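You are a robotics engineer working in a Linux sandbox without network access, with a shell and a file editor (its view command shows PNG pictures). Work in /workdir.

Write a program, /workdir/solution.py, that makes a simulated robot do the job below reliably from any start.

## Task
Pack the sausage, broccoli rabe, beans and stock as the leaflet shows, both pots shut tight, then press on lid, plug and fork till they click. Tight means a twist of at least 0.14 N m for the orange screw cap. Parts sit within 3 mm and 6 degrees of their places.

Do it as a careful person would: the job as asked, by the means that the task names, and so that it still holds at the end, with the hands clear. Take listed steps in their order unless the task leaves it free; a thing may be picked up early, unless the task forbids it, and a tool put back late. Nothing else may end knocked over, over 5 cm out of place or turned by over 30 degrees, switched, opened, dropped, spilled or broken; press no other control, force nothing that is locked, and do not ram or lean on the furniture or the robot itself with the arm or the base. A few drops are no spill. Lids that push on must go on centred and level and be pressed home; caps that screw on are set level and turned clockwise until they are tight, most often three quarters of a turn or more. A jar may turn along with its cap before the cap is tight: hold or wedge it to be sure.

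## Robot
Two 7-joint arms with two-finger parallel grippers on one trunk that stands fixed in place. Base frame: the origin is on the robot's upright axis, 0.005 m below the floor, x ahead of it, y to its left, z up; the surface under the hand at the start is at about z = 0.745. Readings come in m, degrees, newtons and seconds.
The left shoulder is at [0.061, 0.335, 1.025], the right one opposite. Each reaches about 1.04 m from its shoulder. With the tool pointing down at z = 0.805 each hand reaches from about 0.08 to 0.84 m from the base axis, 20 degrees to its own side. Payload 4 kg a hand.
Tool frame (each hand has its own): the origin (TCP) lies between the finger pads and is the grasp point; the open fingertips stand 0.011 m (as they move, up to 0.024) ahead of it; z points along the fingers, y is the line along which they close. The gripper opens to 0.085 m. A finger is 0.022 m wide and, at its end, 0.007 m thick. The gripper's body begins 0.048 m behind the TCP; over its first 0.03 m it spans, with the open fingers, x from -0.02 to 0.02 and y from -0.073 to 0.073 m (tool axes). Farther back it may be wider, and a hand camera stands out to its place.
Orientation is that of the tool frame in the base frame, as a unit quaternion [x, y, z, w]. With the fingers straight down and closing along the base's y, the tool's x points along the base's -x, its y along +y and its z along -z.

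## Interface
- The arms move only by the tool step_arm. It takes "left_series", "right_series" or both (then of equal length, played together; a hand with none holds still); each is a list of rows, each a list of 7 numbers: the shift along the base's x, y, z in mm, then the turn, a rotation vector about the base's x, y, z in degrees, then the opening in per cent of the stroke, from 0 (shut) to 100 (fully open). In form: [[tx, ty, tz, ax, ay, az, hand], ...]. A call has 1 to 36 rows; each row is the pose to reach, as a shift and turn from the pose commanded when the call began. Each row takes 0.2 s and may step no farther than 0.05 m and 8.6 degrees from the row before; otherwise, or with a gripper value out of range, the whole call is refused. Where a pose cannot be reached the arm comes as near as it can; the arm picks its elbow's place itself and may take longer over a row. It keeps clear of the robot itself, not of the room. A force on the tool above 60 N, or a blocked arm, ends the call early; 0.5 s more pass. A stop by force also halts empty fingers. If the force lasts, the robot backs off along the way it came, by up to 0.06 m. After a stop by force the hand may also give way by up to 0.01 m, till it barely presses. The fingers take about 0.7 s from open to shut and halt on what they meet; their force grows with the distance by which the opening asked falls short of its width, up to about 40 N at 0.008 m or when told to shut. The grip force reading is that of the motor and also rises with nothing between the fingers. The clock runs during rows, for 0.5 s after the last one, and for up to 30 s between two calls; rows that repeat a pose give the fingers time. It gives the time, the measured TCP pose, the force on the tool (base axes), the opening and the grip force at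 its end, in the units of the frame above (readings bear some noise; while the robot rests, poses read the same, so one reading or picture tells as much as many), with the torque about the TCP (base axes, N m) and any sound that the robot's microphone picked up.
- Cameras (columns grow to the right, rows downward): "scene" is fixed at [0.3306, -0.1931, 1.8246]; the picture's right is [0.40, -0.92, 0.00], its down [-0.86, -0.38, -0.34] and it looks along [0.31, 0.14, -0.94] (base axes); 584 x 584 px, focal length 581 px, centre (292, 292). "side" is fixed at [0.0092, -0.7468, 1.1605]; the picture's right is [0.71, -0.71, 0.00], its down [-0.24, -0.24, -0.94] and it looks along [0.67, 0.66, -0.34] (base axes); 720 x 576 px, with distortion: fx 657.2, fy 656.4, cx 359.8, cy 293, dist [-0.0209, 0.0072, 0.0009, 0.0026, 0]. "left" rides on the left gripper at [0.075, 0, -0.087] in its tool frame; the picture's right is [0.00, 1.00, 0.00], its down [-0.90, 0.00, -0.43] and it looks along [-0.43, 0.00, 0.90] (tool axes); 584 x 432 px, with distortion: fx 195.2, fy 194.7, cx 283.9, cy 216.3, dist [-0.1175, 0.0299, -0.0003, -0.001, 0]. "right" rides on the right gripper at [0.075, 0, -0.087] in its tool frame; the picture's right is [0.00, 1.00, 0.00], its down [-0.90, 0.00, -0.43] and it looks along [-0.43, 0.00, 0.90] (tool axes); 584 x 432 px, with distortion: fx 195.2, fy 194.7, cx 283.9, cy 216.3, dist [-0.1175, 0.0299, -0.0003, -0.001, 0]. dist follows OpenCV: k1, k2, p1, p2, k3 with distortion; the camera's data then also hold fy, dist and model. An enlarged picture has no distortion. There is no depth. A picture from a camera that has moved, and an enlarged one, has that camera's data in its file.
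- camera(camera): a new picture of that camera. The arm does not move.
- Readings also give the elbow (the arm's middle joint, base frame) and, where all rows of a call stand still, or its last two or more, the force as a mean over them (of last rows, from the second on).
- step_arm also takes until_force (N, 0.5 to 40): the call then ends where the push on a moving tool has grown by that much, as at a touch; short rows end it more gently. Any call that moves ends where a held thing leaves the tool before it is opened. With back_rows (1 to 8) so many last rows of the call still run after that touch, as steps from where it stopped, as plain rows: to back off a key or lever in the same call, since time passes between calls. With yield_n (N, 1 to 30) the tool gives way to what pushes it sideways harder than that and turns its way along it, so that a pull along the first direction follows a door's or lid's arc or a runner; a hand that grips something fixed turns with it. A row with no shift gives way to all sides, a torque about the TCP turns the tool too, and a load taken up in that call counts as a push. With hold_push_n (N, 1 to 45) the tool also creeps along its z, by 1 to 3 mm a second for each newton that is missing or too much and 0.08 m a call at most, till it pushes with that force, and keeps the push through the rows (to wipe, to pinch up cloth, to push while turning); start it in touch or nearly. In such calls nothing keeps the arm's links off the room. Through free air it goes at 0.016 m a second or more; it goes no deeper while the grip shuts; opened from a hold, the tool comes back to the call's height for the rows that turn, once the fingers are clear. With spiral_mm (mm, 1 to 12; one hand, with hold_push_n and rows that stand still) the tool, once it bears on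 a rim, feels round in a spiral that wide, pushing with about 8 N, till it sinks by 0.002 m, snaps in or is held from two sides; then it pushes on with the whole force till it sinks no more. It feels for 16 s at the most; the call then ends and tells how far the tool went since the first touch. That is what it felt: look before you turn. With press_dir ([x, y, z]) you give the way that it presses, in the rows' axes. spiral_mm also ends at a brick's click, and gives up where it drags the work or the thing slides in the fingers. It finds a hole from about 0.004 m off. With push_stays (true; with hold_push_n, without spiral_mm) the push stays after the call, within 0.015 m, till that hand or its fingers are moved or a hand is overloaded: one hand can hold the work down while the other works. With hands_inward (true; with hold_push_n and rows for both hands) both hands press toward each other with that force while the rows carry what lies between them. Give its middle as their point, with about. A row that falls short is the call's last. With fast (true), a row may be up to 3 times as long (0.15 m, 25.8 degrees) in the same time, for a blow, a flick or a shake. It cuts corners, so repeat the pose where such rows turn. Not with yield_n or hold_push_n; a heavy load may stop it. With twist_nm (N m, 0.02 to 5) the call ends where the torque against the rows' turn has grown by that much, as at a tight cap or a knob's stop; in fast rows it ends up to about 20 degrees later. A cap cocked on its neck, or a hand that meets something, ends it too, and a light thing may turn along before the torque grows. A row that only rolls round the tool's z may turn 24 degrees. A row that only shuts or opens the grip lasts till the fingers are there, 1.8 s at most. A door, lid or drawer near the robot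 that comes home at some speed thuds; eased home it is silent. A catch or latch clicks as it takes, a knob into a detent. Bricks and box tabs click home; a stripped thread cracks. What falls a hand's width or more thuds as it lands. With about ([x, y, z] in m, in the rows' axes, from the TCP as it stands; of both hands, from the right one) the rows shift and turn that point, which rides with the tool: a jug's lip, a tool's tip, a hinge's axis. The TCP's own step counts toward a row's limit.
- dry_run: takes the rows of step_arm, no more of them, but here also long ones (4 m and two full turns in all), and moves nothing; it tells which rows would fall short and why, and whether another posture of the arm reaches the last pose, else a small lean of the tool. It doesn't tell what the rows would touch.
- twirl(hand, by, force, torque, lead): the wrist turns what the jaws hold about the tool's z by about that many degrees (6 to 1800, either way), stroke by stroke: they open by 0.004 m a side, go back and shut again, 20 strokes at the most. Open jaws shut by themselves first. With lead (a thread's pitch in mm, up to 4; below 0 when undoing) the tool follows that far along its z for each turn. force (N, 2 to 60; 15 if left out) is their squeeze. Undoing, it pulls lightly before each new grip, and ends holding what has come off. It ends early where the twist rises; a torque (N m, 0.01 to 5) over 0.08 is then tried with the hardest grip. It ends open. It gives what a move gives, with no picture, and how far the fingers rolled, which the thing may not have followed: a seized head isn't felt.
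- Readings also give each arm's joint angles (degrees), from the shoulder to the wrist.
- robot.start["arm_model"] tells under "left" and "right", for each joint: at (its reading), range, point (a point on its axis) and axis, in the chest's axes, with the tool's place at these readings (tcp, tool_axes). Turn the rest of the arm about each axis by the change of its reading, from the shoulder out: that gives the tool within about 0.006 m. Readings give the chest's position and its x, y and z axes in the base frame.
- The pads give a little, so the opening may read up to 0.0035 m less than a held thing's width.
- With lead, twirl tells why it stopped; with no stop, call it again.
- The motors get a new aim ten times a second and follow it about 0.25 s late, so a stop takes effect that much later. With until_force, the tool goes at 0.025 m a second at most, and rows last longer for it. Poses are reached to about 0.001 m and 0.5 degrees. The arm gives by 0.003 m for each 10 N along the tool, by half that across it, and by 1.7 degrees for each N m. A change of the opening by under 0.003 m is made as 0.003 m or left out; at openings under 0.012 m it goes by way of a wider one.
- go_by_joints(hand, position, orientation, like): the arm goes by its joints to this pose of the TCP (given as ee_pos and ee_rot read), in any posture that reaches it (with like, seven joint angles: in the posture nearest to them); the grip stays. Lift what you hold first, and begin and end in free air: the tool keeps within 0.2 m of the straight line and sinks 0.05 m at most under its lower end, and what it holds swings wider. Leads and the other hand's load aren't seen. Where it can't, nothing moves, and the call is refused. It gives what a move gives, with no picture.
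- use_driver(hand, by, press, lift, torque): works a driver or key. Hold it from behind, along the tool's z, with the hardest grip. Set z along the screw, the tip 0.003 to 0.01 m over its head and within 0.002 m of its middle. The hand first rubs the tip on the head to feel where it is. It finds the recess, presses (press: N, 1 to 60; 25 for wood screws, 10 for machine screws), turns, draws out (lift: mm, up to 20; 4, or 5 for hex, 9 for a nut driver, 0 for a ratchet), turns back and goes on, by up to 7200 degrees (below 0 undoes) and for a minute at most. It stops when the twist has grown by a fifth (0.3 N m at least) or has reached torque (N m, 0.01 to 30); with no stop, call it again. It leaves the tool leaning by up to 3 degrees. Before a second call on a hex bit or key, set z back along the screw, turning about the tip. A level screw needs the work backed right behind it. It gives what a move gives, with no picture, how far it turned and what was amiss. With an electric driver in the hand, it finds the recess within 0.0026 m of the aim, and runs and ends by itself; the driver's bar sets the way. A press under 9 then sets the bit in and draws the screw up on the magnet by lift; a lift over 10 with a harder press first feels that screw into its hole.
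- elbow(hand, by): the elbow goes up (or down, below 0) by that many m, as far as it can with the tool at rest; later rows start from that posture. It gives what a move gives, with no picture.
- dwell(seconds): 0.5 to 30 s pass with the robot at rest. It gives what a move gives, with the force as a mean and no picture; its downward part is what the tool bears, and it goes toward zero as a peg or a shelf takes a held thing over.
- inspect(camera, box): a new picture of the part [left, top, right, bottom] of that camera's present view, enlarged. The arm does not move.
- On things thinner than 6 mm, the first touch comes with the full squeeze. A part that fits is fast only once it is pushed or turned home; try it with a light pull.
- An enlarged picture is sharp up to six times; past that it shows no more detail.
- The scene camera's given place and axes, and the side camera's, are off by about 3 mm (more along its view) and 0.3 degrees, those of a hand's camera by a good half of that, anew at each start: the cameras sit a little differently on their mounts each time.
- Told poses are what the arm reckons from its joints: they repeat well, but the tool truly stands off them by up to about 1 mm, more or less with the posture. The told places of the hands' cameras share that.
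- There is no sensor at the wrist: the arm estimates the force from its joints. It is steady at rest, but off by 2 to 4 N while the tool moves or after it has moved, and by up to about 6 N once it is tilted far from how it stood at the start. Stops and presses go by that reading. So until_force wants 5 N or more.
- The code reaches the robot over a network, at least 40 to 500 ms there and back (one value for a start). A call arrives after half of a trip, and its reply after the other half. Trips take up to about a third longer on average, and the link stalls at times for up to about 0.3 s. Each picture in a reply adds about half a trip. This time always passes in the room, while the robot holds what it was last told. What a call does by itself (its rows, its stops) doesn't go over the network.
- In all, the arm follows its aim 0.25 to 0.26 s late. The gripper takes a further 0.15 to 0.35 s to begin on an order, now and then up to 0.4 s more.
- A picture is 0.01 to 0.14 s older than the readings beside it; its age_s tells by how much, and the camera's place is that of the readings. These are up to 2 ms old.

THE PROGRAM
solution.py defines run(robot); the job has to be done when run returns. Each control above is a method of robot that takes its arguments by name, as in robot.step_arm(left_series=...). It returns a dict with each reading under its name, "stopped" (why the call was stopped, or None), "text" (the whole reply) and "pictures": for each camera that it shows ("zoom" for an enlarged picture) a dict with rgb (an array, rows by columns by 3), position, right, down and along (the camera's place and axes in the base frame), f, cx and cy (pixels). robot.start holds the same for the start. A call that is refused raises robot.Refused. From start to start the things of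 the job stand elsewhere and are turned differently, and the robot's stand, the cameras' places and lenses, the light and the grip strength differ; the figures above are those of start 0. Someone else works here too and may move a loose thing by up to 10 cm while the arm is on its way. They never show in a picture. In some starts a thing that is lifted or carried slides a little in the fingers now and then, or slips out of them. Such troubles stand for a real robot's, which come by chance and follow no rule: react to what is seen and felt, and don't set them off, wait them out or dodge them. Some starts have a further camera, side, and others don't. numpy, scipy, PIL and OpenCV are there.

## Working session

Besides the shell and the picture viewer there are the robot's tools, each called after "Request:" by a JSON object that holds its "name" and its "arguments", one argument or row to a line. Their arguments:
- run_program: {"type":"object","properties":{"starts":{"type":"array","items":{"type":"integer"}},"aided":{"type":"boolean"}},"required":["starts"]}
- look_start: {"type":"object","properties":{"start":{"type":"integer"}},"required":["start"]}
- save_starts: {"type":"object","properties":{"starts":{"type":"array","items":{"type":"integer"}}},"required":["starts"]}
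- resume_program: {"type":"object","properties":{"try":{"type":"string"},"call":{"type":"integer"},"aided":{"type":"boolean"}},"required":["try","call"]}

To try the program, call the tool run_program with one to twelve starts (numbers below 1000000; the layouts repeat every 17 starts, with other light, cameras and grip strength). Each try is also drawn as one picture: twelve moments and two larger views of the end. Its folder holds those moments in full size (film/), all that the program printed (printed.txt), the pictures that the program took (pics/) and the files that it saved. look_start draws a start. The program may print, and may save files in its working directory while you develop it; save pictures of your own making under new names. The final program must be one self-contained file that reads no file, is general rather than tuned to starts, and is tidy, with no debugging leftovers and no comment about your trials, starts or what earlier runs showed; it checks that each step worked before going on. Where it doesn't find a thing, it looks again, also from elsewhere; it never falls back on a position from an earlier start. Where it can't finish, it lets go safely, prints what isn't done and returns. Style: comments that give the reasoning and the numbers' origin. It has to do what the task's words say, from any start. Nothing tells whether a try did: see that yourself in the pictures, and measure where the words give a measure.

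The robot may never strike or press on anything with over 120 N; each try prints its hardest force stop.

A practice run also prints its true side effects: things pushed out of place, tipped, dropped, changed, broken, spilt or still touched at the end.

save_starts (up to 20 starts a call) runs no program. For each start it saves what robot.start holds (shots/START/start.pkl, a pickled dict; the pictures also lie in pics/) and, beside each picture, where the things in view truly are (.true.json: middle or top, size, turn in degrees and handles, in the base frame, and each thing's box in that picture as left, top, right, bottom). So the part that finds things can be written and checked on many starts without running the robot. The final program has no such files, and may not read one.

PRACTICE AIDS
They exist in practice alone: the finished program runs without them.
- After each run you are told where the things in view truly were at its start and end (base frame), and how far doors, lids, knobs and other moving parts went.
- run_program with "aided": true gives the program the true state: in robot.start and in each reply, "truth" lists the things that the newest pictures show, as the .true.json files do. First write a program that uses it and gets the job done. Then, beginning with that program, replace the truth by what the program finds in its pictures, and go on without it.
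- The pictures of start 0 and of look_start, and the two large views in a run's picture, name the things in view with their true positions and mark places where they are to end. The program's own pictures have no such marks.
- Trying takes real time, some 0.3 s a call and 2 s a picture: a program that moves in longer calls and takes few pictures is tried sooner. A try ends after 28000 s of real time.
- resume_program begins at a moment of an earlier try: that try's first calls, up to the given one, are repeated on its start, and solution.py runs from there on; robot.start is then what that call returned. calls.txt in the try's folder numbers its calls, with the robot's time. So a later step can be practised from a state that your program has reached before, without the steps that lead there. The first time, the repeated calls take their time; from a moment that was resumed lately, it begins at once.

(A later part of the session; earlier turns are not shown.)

```bash
cd /workdir && sed -n 331,700p src/70_job.py
```

```text
        if support < 0.3 or not taker.line(pose @ grip.pose, step=5, until_force=6.0):
            raise Setback("the divider is not where it was held out")
        if not taker.grip(grip.hold):
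            raise Setback("the jaws missed the divider")
        giver.jaws(giver.hold.free + 4)
        giver.line(giver.aim @ shift(z=-HOVER))
        # Should it have to be put down again, the rack is where it can stand.
        thing.kind = DIVIDER
        thing.pose = next((spot for _, spot in bench.spots(thing, DIVIDER)), leave)
        self.load, self.in_hand = (taker, thing), inv(grip.pose)
        return inv(goal) @ leave

    def line_up(self, stance, place):
        """Measures box and load from above the place; gives the pose in which to leave it."""
        (arm, thing), bench = self.load, self.bench
        for _ in range(3):
            self.hover(bench.box.pose @ place.pose @ stance)
            self.measure_load()
            before = arm.aim
            if not self.measure_box(arm):
                arm.rise(110)
                if not (self.find_box(self.eyes[arm].look()) or self.find_box(self.scene.look())):
                    break
            goal = bench.box.pose @ place.pose
            way = bench.stance(arm, thing.kind, Grip(arm.hold, inv(self.in_hand)), goal,
                               bench.others(thing), True, 0)
            stance = inv(goal) @ way[1] if way else stance
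            change = between(before, goal @ stance @ inv(self.in_hand))
            if before is arm.aim and norm(change[:2]) < 25 and norm(change[3:]) < 12:
                return goal @ stance
        raise Setback("the box is not where it was seen")

    def seat(self, leave, place):
        """Lowers the load into its place. Where it lands on an edge instead, it is lifted a
        little and tried again close by: the seats leave only about 1 mm of play."""
        arm, thing = self.load
        clicks, soft = arm.clicks, thing.kind in (SAUSAGE, BUNDLE)
        tries = np.vstack([np.zeros((2, 3)), rings((1.1, 0), count=6), rings((2.2, 0), count=6)])
        for aside in tries[:3 if soft else None]:
            tool = shift(*aside) @ leave @ inv(self.in_hand)
            arm.line(arm.within_reach(shift(z=arm.aim[2, 3] - tool[2, 3]) @ tool), rest=0)
            arm.lower(shift(z=0.5 if soft else -3) @ tool, 5 if soft else 14)
            if place.push and arm.clicks == clicks:
                arm.push(place.push)
            if not arm.holds():
                break
            # A divider that is two thirds down its slots drops the rest, however it has slid.
            if arm.clicks > clicks or arm.pose[2, 3] - tool[2, 3] < (
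                    15 if thing.kind is DIVIDER else place.proud):
                arm.line(shift(z=max(arm.pose[2, 3] - arm.aim[2, 3], 0)) @ arm.aim, rest=0)
                return
            arm.rise(4)
            if not aside.any():
                self.measure_load()
        raise Setback(f"the {thing.kind.name} does not go into its place")

    def fingertips_on(self, thing, gap, sweep):
        """An arm and its poses, through a clockwise turn of up to the sweep, that have its
        fingertips on top of a thing. It leans as little as its reach allows."""
        top = shift(*apply(thing.pose, [HOLDS[thing.kind][0].shifts[0], 0, thing.kind.height]))
        others, ways = self.bench.others(thing), []
        for arm, pitch in itertools.product(self.arms, (0, -10, -20, -30, -40)):
            poses = np.array([top @ turn(z=arm.polar(top)[0] + twist) @ turn(y=pitch) @ DOWN
                              @ shift(PAD_HALF if pitch else 0, 0, -tip_ahead(gap))
                              for twist in range(140, -141, -7)])
            free = [ok and self.bench.room(shift(z=-3) @ pose, gap, others) > 0.5
                    for ok, pose in zip(arm.reaches(poses, 20), poses)]
            for first in np.flatnonzero(free):
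                run = poses[first:first + [*free[first:first + sweep // 7 + 1], 0].index(0)]
                swing = arm.twist(run[len(run) // 2]) - (0 if sweep else arm.twist(arm.aim))
                if len(run) > sweep // 25:
                    ways.append((abs(pitch) - len(run) + abs(swing) / 60
                                 + 5 * (apart(arm.aim, top) > 100), arm, run))
        if not ways:
            raise Setback(f"the fingertips can't get on top of the {thing.kind.name}")
        return min(ways, key=lambda way: way[0])[1:]

    def touch(self, arm, pose):
        """Brings the fingertips down on a top; gives how much higher it is than the pose."""
        if arm.lower(shift(z=-12) @ pose, 17):
            raise Setback("the fingertips found nothing to press on")
        return arm.pose[2, 3] - pose[2, 3]

    def press_home(self, arm, pose, thing):
        """Presses on top of a part with the shut fingers, harder each time, till it clicks.
        Push fits take up to 45 N, more than a part can be pushed by its sides."""
        arm.jaws(0)
        self.go(arm, shift(z=12) @ pose)
        clicks = arm.clicks
        for force in (32, 44, 54, 58):
            self.touch(arm, pose)
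            arm.press(force)
            arm.rise(3)
            if arm.clicks > clicks:
                break
        proud = self.touch(arm, pose)
        arm.rise(HOVER)
        if arm.clicks == clicks and proud > 1.2:
            raise Setback(f"the {thing.kind.name} has not clicked")
        arm.jaws(60)

    def tighten(self, arm, poses):
        """Screws the cap down with the fingertips on its top: beside it there is no room to go
        round. Their push also holds the pot on the box's floor, by 0.006 N m for each newton,
        so 42 N let the cap be tightened to well over 0.14 N m before the pot turns along.
        The thread is 450 degrees long; a light push does for most of it."""
        arm.jaws(ON_CAP)
        stroke = 7 * (len(poses) - 1)
        self.go(arm, shift(z=11) @ poses[0])
        turned, proud = CAP_START, 3.0
        while turned < 900:
            firm = turned > 440
            proud += self.touch(arm, shift(z=proud) @ poses[0])
            # Over 33 mm from its aim, the arm takes itself for blocked.
            push = between(arm.aim, arm.loaded(42 if firm else 12))[:3]
            pushed = [shift(*push * min(1, 33 / norm(push))) @ shift(z=proud) @ pose for pose in poses]
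            arm.line(pushed[0], step=8)
            guard = dict(twist_nm=TIGHT) if firm else {}
            tight = not arm.follow(pushed[1:], **guard) and "torque grew" in arm.reading["text"]
            arm.line(shift(z=proud + 6 + poses[0][2, 3] - arm.pose[2, 3]) @ arm.pose, step=10, rest=0)
            turned += stroke
            if tight or turned > 440 + 1.9 * stroke:
                break
            back = [pose for pose in poses[::-1] if arm.twist(pose) > arm.twist(arm.aim)]
            arm.line(shift(z=proud + 6) @ (back or poses)[0], rest=0)
            arm.follow([shift(z=proud + 6) @ pose for pose in back])
        arm.rise(HOVER)
        arm.jaws(60)

    def fill(self, thing, plan, place):
        """Puts one part in its place and looks how it sits."""
        bench, arms, goal = self.bench, [plan.arm], self.bench.box.pose @ place.pose
        plan = self.pick(thing, plan, lambda: bench.plan_hand_over(self.arms, thing, goal)
                         if thing.kind.upright else bench.plan(arms, thing, goal, True, 0))
        if not plan:
            return
        leave = self.line_up(self.hand_over(plan.leave, place) if thing.kind.upright
                             else inv(goal) @ plan.leave, place)
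        arm = self.load[0]
        clicks = arm.clicks
        self.seat(leave, place)
        if thing.kind is CAP:       # start the thread while the jaws keep the cap level
            arm.follow([shift(z=-2) @ arm.aim @ self.in_hand @ turn(z=-angle) @ inv(self.in_hand)
                        for angle in np.linspace(0, CAP_START, 8)])
        self.let_go()
        thing.clicked = place.push > 0 and arm.clicks > clicks
        self.check(arm, thing, place)

    def put_aside(self, thing, plan):
        """Brings a part to a free spot, and stands it up if the plan says so."""
        arms, goal, kind = [plan.arm], plan.goal, thing.kind
        if plan := self.pick(thing, plan, lambda: self.bench.plan(arms, thing, goal, False, 0)):
            self.set_down(plan.leave)
            thing.kind, thing.pose = (kind.upright, goal @ kind.rest) if tilt(goal) > 45 else (
                kind, goal)

    def fasten(self, thing, place):
        """Screws or presses home a part that sits in its place, and ticks the place off."""
        if thing.kind is CAP or place.push and not thing.clicked:
            thing.pose = levelled(thing.pose)
            thing.pose[2, 3] = (self.bench.box.pose @ place.pose)[2, 3]     # touch tells the rest
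            arm, poses = self.fingertips_on(thing, *(ON_CAP, 150) if thing.kind is CAP else (0, 0))
            if apart(arm.aim, poses[0]) > 100:      # a hand that was away looks first
                self.go(arm, arm.within_reach(shift(z=HOVER) @ poses[len(poses) // 2]))
                return self.check(arm, thing, place)
            if thing.kind is CAP:
                self.tighten(arm, poses)
            else:
                self.press_home(arm, poses[0], thing)
        self.bench.things.remove(thing)
        self.bench.packed.append(place)

    def slide_box(self, goal):
        """Slides the box along the table by a wall, or by the handle once it is shut."""
        bench = self.bench
        on_box = bench.box_sign()[1]
        plan = bench.plan_slide(self.arms, goal)
        if not plan:
            raise Setback("the box can't be slid")
        arm, hold, grip = plan.arm, plan.grip.hold, on_box @ plan.grip.pose
        arm.jaws(hold.free + 8)
        self.go(arm, shift(z=HOVER) @ bench.box.pose @ grip)
        if not self.measure_box(arm):
            raise Setback("the box is not where it was seen")
        tool = bench.box.pose @ grip
        self.go(arm, shift(z=HOVER) @ tool)
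        if not arm.lower(tool, 0):
            raise Setback("something is in the way of the fingers at the box")
        arm.jaws(hold.squeeze)
        way = between(bench.box.pose, goal)
        arm.follow([moved(bench.box.pose, way * share) @ grip
                    for share in np.linspace(0, 1, 20)], until_force=15.0)
        bench.move_box(levelled(arm.pose @ inv(grip)))
        arm.jaws(hold.free)
        arm.rise(HOVER)
        if not self.measure_box(arm):
            raise Setback("the box is not where it was slid to")

    # ---- the whole

    def recover(self):
        """After a setback: a load goes back to where it was taken, and the hands go up."""
        if self.load:
            arm, thing = self.load
            arm.rise(max(self.bench.top + 12 - (arm.aim @ self.in_hand)[2, 3], 0))
            try:
                self.measure_load()
            except Setback:
                if not arm.holds():
                    self.load = None
            if self.load:
                self.set_down(thing.pose)
        for arm in self.arms:
            if (short := self.bench.top + 40 - arm.aim[2, 3]) > 0:
                arm.jaws(max(arm.opening, arm.gap + 4) if arm.opening < arm.gap - 1 else arm.opening)
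                arm.rise(short)

    def persist(self, action, tries):
        """Repeats an action till it reports that it is done, with a fresh look after a setback."""
        failed = False
        while True:
            try:
                if failed:
                    self.recover()
                    if self.bench.overview:
                        self.survey()
                failed = False
                if action():
                    return
            except (Setback, self.robot.Refused) as trouble:
                print("Setback:", trouble)
                failed, tries = True, tries - 1
            tries -= 0.2        # a round that gets nowhere must not go on for ever either
            if tries <= 0:
                raise Setback("too many setbacks")

    def prepare(self):
        """Finds the box, calibrates all cameras on it, and finds the rest."""
        bench = self.bench
        bench.things = self.spot(self.overlook(), BOX, 1)
        if not bench.things:
            self.sweep(BOX)
        for arm in sorted(self.arms, key=lambda arm: arm.polar(bench.box.pose)[1]):
            self.calibrate(arm)
        self.park(self.arms)
        seen, support = hunt(self.enlarge(BOX, bench.box.pose), BOX, bench.box.pose, FLAT)
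        if support > SURE:
            self.scene.error = shift(*between(seen, bench.box.pose)[:3]) @ self.scene.error
        self.survey()
        return True

    def advance(self, step):
        """One move toward filling the places of a step; true once all are filled. Taking a part
        out of the box again is delicate, so after some tries it stays, and is reported."""
        bench = self.bench
        places = [place for place in step if place not in bench.packed]
        if not places:
            return True
        for place in places:
            for thing in filter(bench.in_box, bench.all(place.kind)):
                misfit = 0 if thing.clicked else bench.misfit(thing, place)
                if misfit < NEAR_ENOUGH + 0.1 * min(thing.corrections, 3) ** 2:
                    self.flaws[place] = misfit > 1
                    self.fasten(thing, place)
                    return False
        if not any(bench.all(place.kind) for place in places):
            self.sweep(places[0].kind)
        thing, plan, place = bench.choose(self.arms, places)
        thing.corrections += bench.in_box(thing)
        if (not plan or step is STEPS[1]) and (goal := bench.handier(self.arms)) is not None:
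            self.box_home = bench.box.pose if self.box_home is None else self.box_home
            self.slide_box(goal)
        elif not plan:
            raise Setback(f"no grip gets the {thing.kind.name} to its place")
        elif place:
            self.fill(thing, plan, place)
        elif any(apart(arm.aim, arm.home) > 20 for arm in self.arms):
            self.survey()           # a free spot is chosen from a fresh picture only
        else:
            self.put_aside(thing, plan)
        return False

    def put_box_back(self):
        if self.box_home is not None:
            off = between(self.box_home, self.bench.box.pose)
            excess = max(norm(off[:2]) / STRAY, abs(off[5]) / 26)
            if excess > 1:
                self.slide_box(moved(self.box_home, off * 0.8 / excess))
                return False
        self.park(self.arms)
        return True

    def run(self):
        try:
            self.persist(self.prepare, 3)
            for step in STEPS:
                self.persist(lambda: self.advance(step), 5 + 3 * len(step))
            self.persist(self.put_box_back, 3)
        except Setback:
            with contextlib.suppress(Setback, self.robot.Refused):
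                self.recover()
                self.park(self.arms)
            left = [place.kind.name for place in PLACES if place not in self.bench.packed]
            print("Not done:", ", ".join(left) or "sliding the box back")
        for place in filter(self.flaws.get, PLACES):
            print(f"Not done: a {place.kind.name} sits a little off its place")


def run(robot):
    Job(robot).run()
```

```bash
cd /workdir && cat dev/spy.py dev/hooks.py dev/drops.py dev/rf.py dev/sum.py dev/ed.py dev/lg.sh dev/show.py; ls; ls runs 2>/dev/null | tail -30
```

```text
# ---- development wrapper
import pickle as _pk, time as _time, traceback as _tb, builtins as _bi
_log=open('log.txt','w')
def LOG(*a): _bi.print('%5.0f'%_Spy.t,*[np.round(x,1).tolist() if isinstance(x,np.ndarray) else round(float(x),2) if isinstance(x,(float,np.floating)) else x for x in a],file=_log,flush=True)
class _Spy:
    t=0;truth=None;me=None
    def __init__(s,r): s.r=r;s.start=r.start;s.Refused=r.Refused;s.n=0;s.last=r.start;s.f=open('spy.pkl','wb');_Spy.me=s;s.tag=''
    def __getattr__(s,name):
        def call(**k):
            try: o=getattr(s.r,name)(**k)
            except s.r.Refused as e: LOG('REFUSED',name,str(e)[:200]);raise
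            s.n+=1
            if 'left_ee_pos' in o:
                s.last=o;_Spy.t=o['time_s']
                x=[l.split('; the commanded')[0] for l in o['text'].split('\n') if not l.startswith(('left_','right_','chest','time_s','stops so')) and 'joints allow' not in l and 'as much as was asked' not in l and l]
                if x: LOG('   #%d'%s.n,name,x)
            _pk.dump(dict(n=s.n,name=name,tag=s.tag,args=k,text=o['text'],truth=o.get('truth'),pics={c:{a:b for a,b in p.items() if a!='rgb'} for c,p in (o.get('pictures') or {}).items()},reading={a:b for a,b in s.last.items() if a.startswith(('left_','right_','time'))}),s.f);s.f.flush()
            if o.get('truth') and o.get('pictures'): _Spy.truth=o['truth']
            return o
        return call
_run=run
def run(robot):
    try: _run(_Spy(robot))
    except Exception: LOG('CRASH',_tb.format_exc())
    LOG('cpu',_time.process_time())
# ---- development hooks
_NAMES={'supper box':BOX,'divider':DIVIDER,'browned sausage':SAUSAGE,'broccoli rabe bundle':BUNDLE,'white bean pot':BEANS,'chicken stock pot':STOCK,'green pot lid':POT_LID,'orange screw cap':CAP,'box lid':LID,'vent plug':PLUG,'travel fork':FORK}
_nm=lambda k:k.name.upper() if k.upright else k.name
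_fits=open('fits.pkl','wb');_fit=fit;_look=Camera.look;_depth=[0]
def _terr(kind,pose):
    if kind.upright: kind,pose=kind.upright,pose@kind.rest
    if kind is DIVIDED_BOX: kind=BOX
    T=[t for t in (_Spy.truth or []) if _NAMES.get(t['name']) is kind]
    if not T: return ''
    c=apply(pose,[0,0,T[0]['size'][2]*500]);t=min(T,key=lambda t:norm(np.array(t['centre'])*1000-c))
    return 'err %s yaw %.0f tilt %.0f/%d'%(np.round(c-np.array(t['centre'])*1000,1).tolist(),wrap(heading(pose[:3,0])-t['yaw']-90*(kind is DIVIDER),kind.period or 1e-3),tilt(pose),t['tilt'])
def _lk(self,*a):
    v=_look(self,*a);v.n=_Spy.me.n;return v
Camera.look=_lk
def fit(views,kind,pose,doubt,span=8):
    r=_fit(views,kind,pose,doubt,span)
    if not _depth[0]:
        v=views[-1];LOG('    fit',_nm(kind),'#%d'%v.n,len(views),'span',span,'sup',r[1],'d',between(pose,r[0]),_terr(kind,r[0]))
        _pk.dump(dict(n=v.n,kind=_nm(kind),guess=pose,doubt=doubt,span=span,pose=r[0],sup=r[1],vpose=v.pose,cast=v.camera.cast,covered=np.packbits(v.covered),screens=v.screens,tag=_Spy.me.tag),_fits);_fits.flush()
    return r
def _quiet(f):
    def g(*a,**k):
        _depth[0]+=1
        try: return f(*a,**k)
        finally: _depth[0]-=1
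    return g
seek=_quiet(seek)
_lkn=likeness;_post=facing
def facing(*a): r=_post(*a);facing.s=r[1];return r
def likeness(v,k,P):
    r=_lkn(v,k,P)
    if _depth[0]: LOG('    fit rate',_nm(k),'#%d'%v.n,'like',r,'sup',facing.s,'score',r*(.5+facing.s),_terr(k,P))
    return r
def _wrap(cls,name,before=None,after=None):
    f=getattr(cls,name)
    def g(self,*a,**k):
        if before: LOG(name,*before(self,*a))
        old=_Spy.me.tag
        if cls is Job: _Spy.me.tag=name
        try: r=f(self,*a,**k)
        finally: _Spy.me.tag=old
        if after: LOG(' ',name,'->',*after(self,r,*a))
        return r
    setattr(cls,name,g)
def _rel():
    T=_Spy.truth or [];B=[t for t in T if t['name']=='supper box']
    return [(t['name'][:5],np.round(apply(turn(z=-B[0]['yaw']),(np.array(t['centre'])-B[0]['centre'])*1000)+[0,0,28]).tolist(),t['yaw']) for t in T if 'stock' in t['name'] or 'orange' in t['name']] if B else []
for _n in 'fill hand_over survey calibrate line_up let_go set_down press_home recover slide_box sweep measure measure_load measure_box'.split(): _wrap(Job,_n,(lambda *a:[]) if not _n.startswith('measure') else None)
_wrap(Job,'survey',None,lambda s,r:[(t.kind.name,_terr(t.kind,t.pose)[4:]) for t in s.bench.things])
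_wrap(Job,'pick',lambda s,t,p,m:['=====',_nm(t.kind),p.arm.side,'cost',p.cost,p.arm.polar(p.take@p.grip.pose),p.arm.polar(p.leave@p.grip.pose)],lambda s,p,t,*a:['gap',p.arm.gap,'F',p.arm.read('gripper_force'),'cost',p.cost,p.arm.polar(p.arm.aim),'drop',p.leave[2,3]-p.goal[2,3]] if p else ['REPLAN'])
_wrap(Job,'check',None,lambda s,r,arm,t,p:[s.bench.misfit(t,p),between(p.pose,inv(s.bench.box.pose)@t.pose)])
_wrap(Job,'seat',lambda s,l,p:_rel() if p.kind is CAP else [])
_wrap(Job,'touch',None,lambda s,r,*a:[r])
_wrap(Job,'tighten',lambda *a:_rel(),lambda s,r,arm,cap:(s.eyes[arm].look(),_rel())[1])
_wrap(Arm,'lower',None,lambda s,r,g,sl:[r,between(g,s.pose),'F',s.force,'gap',s.gap])
_wrap(Arm,'push',lambda s,f:[f,s.pose[2,3]],lambda s,r,f:[s.pose[2,3],s.force])
_wrap(Arm,'press',lambda s,f:[f,s.pose[2,3]])
_print=print
def print(*a):
    LOG('PRINT',*a)
    if a[0]!='Setback:': _print(*a)
_bn=open('bench.pkl','wb')
def _dump(b,arms,places):
    _pk.dump(dict(t=_Spy.t,level=b.level,things=[(_nm(t.kind),t.pose) for t in b.things],packed=[PLACES.index(p) for p in b.packed],aims=[a.aim for a in arms],n=b.overview.n,vpose=b.overview.pose,cast=b.overview.camera.cast,covered=np.packbits(b.overview.covered),screens=[]),_bn);_bn.flush();return ['cpu',_time.process_time()]
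_wrap(Bench,'choose',_dump)
_jr=Job.run
def _judged(s):
    _jr(s);T=s.robot.camera(camera='scene').get('truth')
    if not T: return
    B=[t for t in T if t['name']=='supper box'][0];by=B['yaw'];by+=np.clip(wrap(heading(s.bench.box.pose[:3,0])-by),-.5,.5);o=[]
    for t in T:
        k=_NAMES[t['name']]
        if k is BOX: continue
        r=apply(turn(z=-by),(np.array(t['centre'])-B['centre'])*1000)+[0,0,28-t['size'][2]*500];e=min([r-p.pose[:3,3] for p in PLACES if p.kind is k],key=norm);y=wrap(t['yaw']-B['yaw'],k.period or 1e-3)
        if norm(e)>2 or abs(y)>2 or t['tilt']>2 and k is not SAUSAGE: o.append('%s%s y%d t%d'%(k.name[:5],np.round(e,1).tolist(),y,t['tilt']) if norm(e)<30 else k.name[:3])
    LOG('PRINT JUDGE',len(T),*o)
Job.run=_judged
# ---- development: drop things on purpose, go on after a failed step
def _drops(P):
    rng=[];done=set();_tr=Job.travel;_pe=Job.persist
    def travel(s,arm,goal):
        if not rng: rng.append(np.random.default_rng(int(s.robot.start['left_ee_pos'][0]*1e5)+_SEED))
        if s.load and s.load[0] is arm and apart(arm.aim,goal)>60:
            k=s.load[1].kind;key=(k.name,len(s.bench.packed))
            if key not in done and not k.upright:
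                done.add(key)
                if rng[0].random()<P.get(k.name,0):
                    def follow(poses,**g):
                        del arm.follow
                        n=min(rng[0].integers(4,17),len(poses)-3)
                        rows=[[*map(float,between(arm.aim,p)),float((arm.opening if i<n-1 else min(arm.hold.free+4,85))/STROKE*100)] for i,p in enumerate(poses[:n+2])]
                        arm.reading=s.robot.step_arm(**{arm.side+'_series':rows});arm.aim=poses[n+1];arm.follow([arm.aim]*3);arm.reading=dict(arm.reading,stopped='DROP %d'%n);return False
                    arm.follow=follow
        return _tr(s,arm,goal)
    def persist(s,action,tries):
        try: _pe(s,action,min(tries,9))
        except Setback:
            if not s.bench.overview: raise
            step=next(st for st in STEPS if any(p not in s.bench.packed for p in st));LOG('PRINT SKIP');s.recover()
            if step[0].kind in (BEANS,LID): raise
            s.bench.packed+=[p for p in step if p not in s.bench.packed]
    Job.travel=travel;Job.persist=persist
_SEED=1
_drops({'divider':.6,'sausage':.3,'broccoli rabe':.4,'bean pot':.7,'stock pot':.7,'green lid':.7,'orange cap':.7,'box lid':.7,'plug':.7,'fork':.7})
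"""recorded views of the runs"""
import sys;sys.path.insert(0,'/workdir/dev')
from data import *
S=src();K={k.name:k for k in vars(S).values() if isinstance(k,S.Kind)};K['box']=S.BOX;K.update({k.name.upper():k for k in S.FALLEN.values()})
np.set_printoptions(precision=1,suppress=True,linewidth=170)
def pk(fn):
    f=open(fn,'rb');F=[]
    try:
        while True:F.append(pickle.load(f))
    except EOFError:return F
class Run:
    def __init__(s,d):
        s.d=d=d if '/' in d else '/workdir/runs/'+d;s.name=os.path.basename(d)
        files=sorted((f for f in glob.glob(d+'/pics/*.png') if not os.path.basename(f).startswith('000_')),key=lambda f:int(os.path.basename(f).split('_')[0]))
        s.L=load(d);s.E=dict((e['n'],(fn,e)) for fn,e in zip(files,[e for e in s.L if e['pics']]));s.F=pk(d+'/fits.pkl')
    def view(s,n,r=None):
        fn,e=s.E[n];p=dict(list(e['pics'].values())[0]);p['rgb']=cv2.imread(fn)[...,::-1].copy();c=newcam(S)
        r=r or next((r for r in s.F[::-1] if r['n']==n),None)
        v=S.View(c,p,r['vpose'] if r else S.camera_pose(p),[]);v.r=r;v.e=e;v.n=n;v.run=s.name
        if r: c.cast=r['cast'];v.covered=np.unpackbits(r['covered'])[:v.covered.size].reshape(v.covered.shape);v.screens=r['screens']
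        return v
    def bench(s,t):
        import types
        r=[r for r in pk(s.d+'/bench.pkl') if r['t']<=t+1][-1];b=S.Bench();b.level=r['level'];b.things=[S.Thing(K[n],P) for n,P in r['things']];b.packed=[S.PLACES[i] for i in r['packed']];b.overview=s.view(r['n'],r)
        rb=types.SimpleNamespace(start=pickle.load(open('/workdir/shots/0/start.pkl','rb')));arms=[S.Arm(rb,x) for x in('left','right')]
        for a,P in zip(arms,r['aims']):a.aim=P
        return b,arms
def truth(v,kind,pose):
    T=[t for t in v.e['truth'] or [] if NAMES.get(t['name']) and getattr(S,NAMES[t['name']]).name==kind.name]
    return min(T,key=lambda t:S.norm(np.array(t['centre'])*1000-pose[:3,3])) if T else None
def err(t,pose): return S.apply(pose,[0,0,t['size'][2]*500])-np.array(t['centre'])*1000
def views(name,tags,pat='0[12]*'):
    for d in sorted(glob.glob('/workdir/runs/'+pat)):
        if not os.path.exists(d+'/fits.pkl'): continue
        R=Run(d)
        for n in sorted({r['n'] for r in R.F if r['kind']==name and r['tag'] in tags}):
            if n in R.E:
                v=R.view(n,[r for r in R.F if r['n']==n and r['kind']==name][-1]);v.t=truth(v,K[name],v.r['pose'])
                if v.t and S.norm(err(v.t,v.r['pose']))<25: yield v
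def mont(ims,w=3,h=300,fn='/tmp/s.png'):
    ims=[cv2.resize(np.uint8(i),(h*i.shape[1]//i.shape[0],h),interpolation=cv2.INTER_AREA) for i in ims];W=max(i.shape[1] for i in ims);ims=[np.pad(i,((0,0),(0,W-i.shape[1]),(0,0))) for i in ims]
    while len(ims)%w: ims.append(ims[0]*0)
    cv2.imwrite(fn,np.vstack([np.hstack(ims[i:i+w]) for i in range(0,len(ims),w)])[...,::-1])
"""sum.py RUNPREFIX: one line per start"""
import sys,glob,re
for d in sorted(glob.glob('/workdir/runs/%s*'%sys.argv[1]),key=lambda d:int(d.split('start')[1])):
    o=[]
    for l in open(d+'/log.txt'):
        t=l.split()[0] if l.split() else ''
        if m:=re.search(r'===== (\w\w\w).* (left|right) cost ([\d.]+)',l): o.append('%s/%s%.0f'%(m[1],m[2][0],float(m[3])))
        elif m:=re.search(r'check -> ([\d.]+)',l): o.append('=%.1f'%float(m[1]))
        elif m:=re.search(r'PRINT (.*)',l): o.append('[%s %s]'%(t,m[1].replace('Setback: ','').replace('the ','')[:200 if 'JUDGE' in l else 60]))
        elif 'REPLAN' in l: o.append('?')
        elif 'hand_over' in l: o.append('HAND')
        elif 'slide_box' in l: o.append('SLIDE')
        elif 'set_down' in l: o.append('>')
        elif 'snap' in l: o.append('*')
        elif 'heard' in l: o.append('(%s %s)'%(t,re.search(r"heard: ([^']*)",l)[1]))
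        elif ' press ' in l: o.append('p')
        elif 'torque grew' in l: o.append('T')
        elif ' sweep' in l: o.append('SWEEP')
        elif 'CRASH' in l: o.append('CRASH '+' '.join(re.sub(r'File.*line|[~^]+','',x).strip() for x in open(d+'/log.txt').readlines()[-6:]))
        elif 'step_arm' in l and ('reach' in l or 'blocked' in l or 'left the' in l or 'force' in l): o.append('(%s %s)'%(t,re.search('reach|blocked|left the|force',l)[0]))
    s=' '.join(o).replace(' =','=').replace(' *','*');s=re.sub(r'(\[\d+ ([^\]]*)\])( \[\d+ \2\])+',r'\1+',s)
    for a,b in [(r' \w\w\w/[lr]\d+\*?=0\.[0-5]( T| p\*)?','.'),(r'(left|right) arm was stopped: ',''),(r'\(\d+ left the\) (\[\d+) stopped in row (\d+)[^\]]*',r'\1 SLIP \2'),('is not where it was seen','lost'),('no grip gets (.*?) to its place',r'nogrip \1'),('something is in way of fingers at','blocked'),('is nowhere to be seen','nowhere'),('broccoli rabe','bro'),('divider','div'),('sausage','sau'),(r'\[\d+ Not done[^\]]*\]','NOTDONE')]: s=re.sub(a,b,s)
    s=re.sub(r'(\S+ \[\d+ ([^\]]*)\])( \S+ \[\d+ \2\])+',r'\1++',s)
    print(d.split('start')[1],'(L%d)'%(int(d.split('start')[1])%17),s)
def sub(f,a,b):
    import glob
    f=glob.glob('/workdir/src/%s*'%f)[0] if f.isdigit() else f;s=open(f).read()
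    assert s.count(a)==1,(f,s.count(a),a[:60]);open(f,'w').write(s.replace(a,b))
def fn(f,name,b,ind='    '):
    """replace a whole def"""
    import glob,re
    f=glob.glob('/workdir/src/%s*'%f)[0];s=open(f).read()
    m=list(re.finditer(r'^%sdef %s\(.*\n(?:(?:%s .*|)\n)*?(?=\n*(?:^ {0,%d}\S|\Z))'%(ind,name,ind,len(ind)),s,re.M));assert len(m)==1,(name,len(m))
    open(f,'w').write(s[:m[0].start()]+b.strip('\n')+'\n'*bool(b)+s[m[0].end()+(not b):])
#!/bin/bash
# lg.sh RUN [from [to [fit]]]
awk -v a=${2:-0} -v b=${3:-99999} '$1>=a && $1<=b || $1!~/^[0-9]+$/' /workdir/runs/$1/log.txt | grep -v "survey\|elbow \[\|let_go\|fill$\|seat$\|line_up\|choose cpu\|recover$\|fit plug.*99/" | { [ -n "$4" ] && cat || grep -v "^ *[0-9]* *fit "; } | sed 's/, / /g; s/ yaw -\?0 / /; s/-\?\b0\.0\b/0/g; s/  */ /g' | cut -c1-140
from rf import *
R=Run(sys.argv[1]);ims=[]
for a in sys.argv[2:]:
    v=R.view(int(a.strip('r')));r=v.r
    im=draw(S,v,S.DIVIDED_BOX if r['kind']=='box' and r['screens'] else K[r['kind']],r['pose']) if r and 'r' not in a and r['kind'] in K else v.picture['rgb'].copy()
    cv2.putText(im,a,(5,20),0,.7,(255,255,0),2);ims.append(im)
mont(ims,2 if len(ims) in(2,4) else min(3,len(ims)),432 if len(ims)<3 else 330)
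build.sh
dev
pics
runs
shots
solution.py
src
start0
tmp
020_start7
021_start0
021_start2
021_start3
021_start7
022_start0
022_start1
022_start2
022_start7
023_start1
023_start2
023_start3
023_start4
023_start5
023_start7
024_start1
024_start10
024_start11
024_start13
024_start14
024_start3
024_start4
024_start7
025_start0
025_start1
025_start10
025_start14
025_start4
025_start6
025_start9
```

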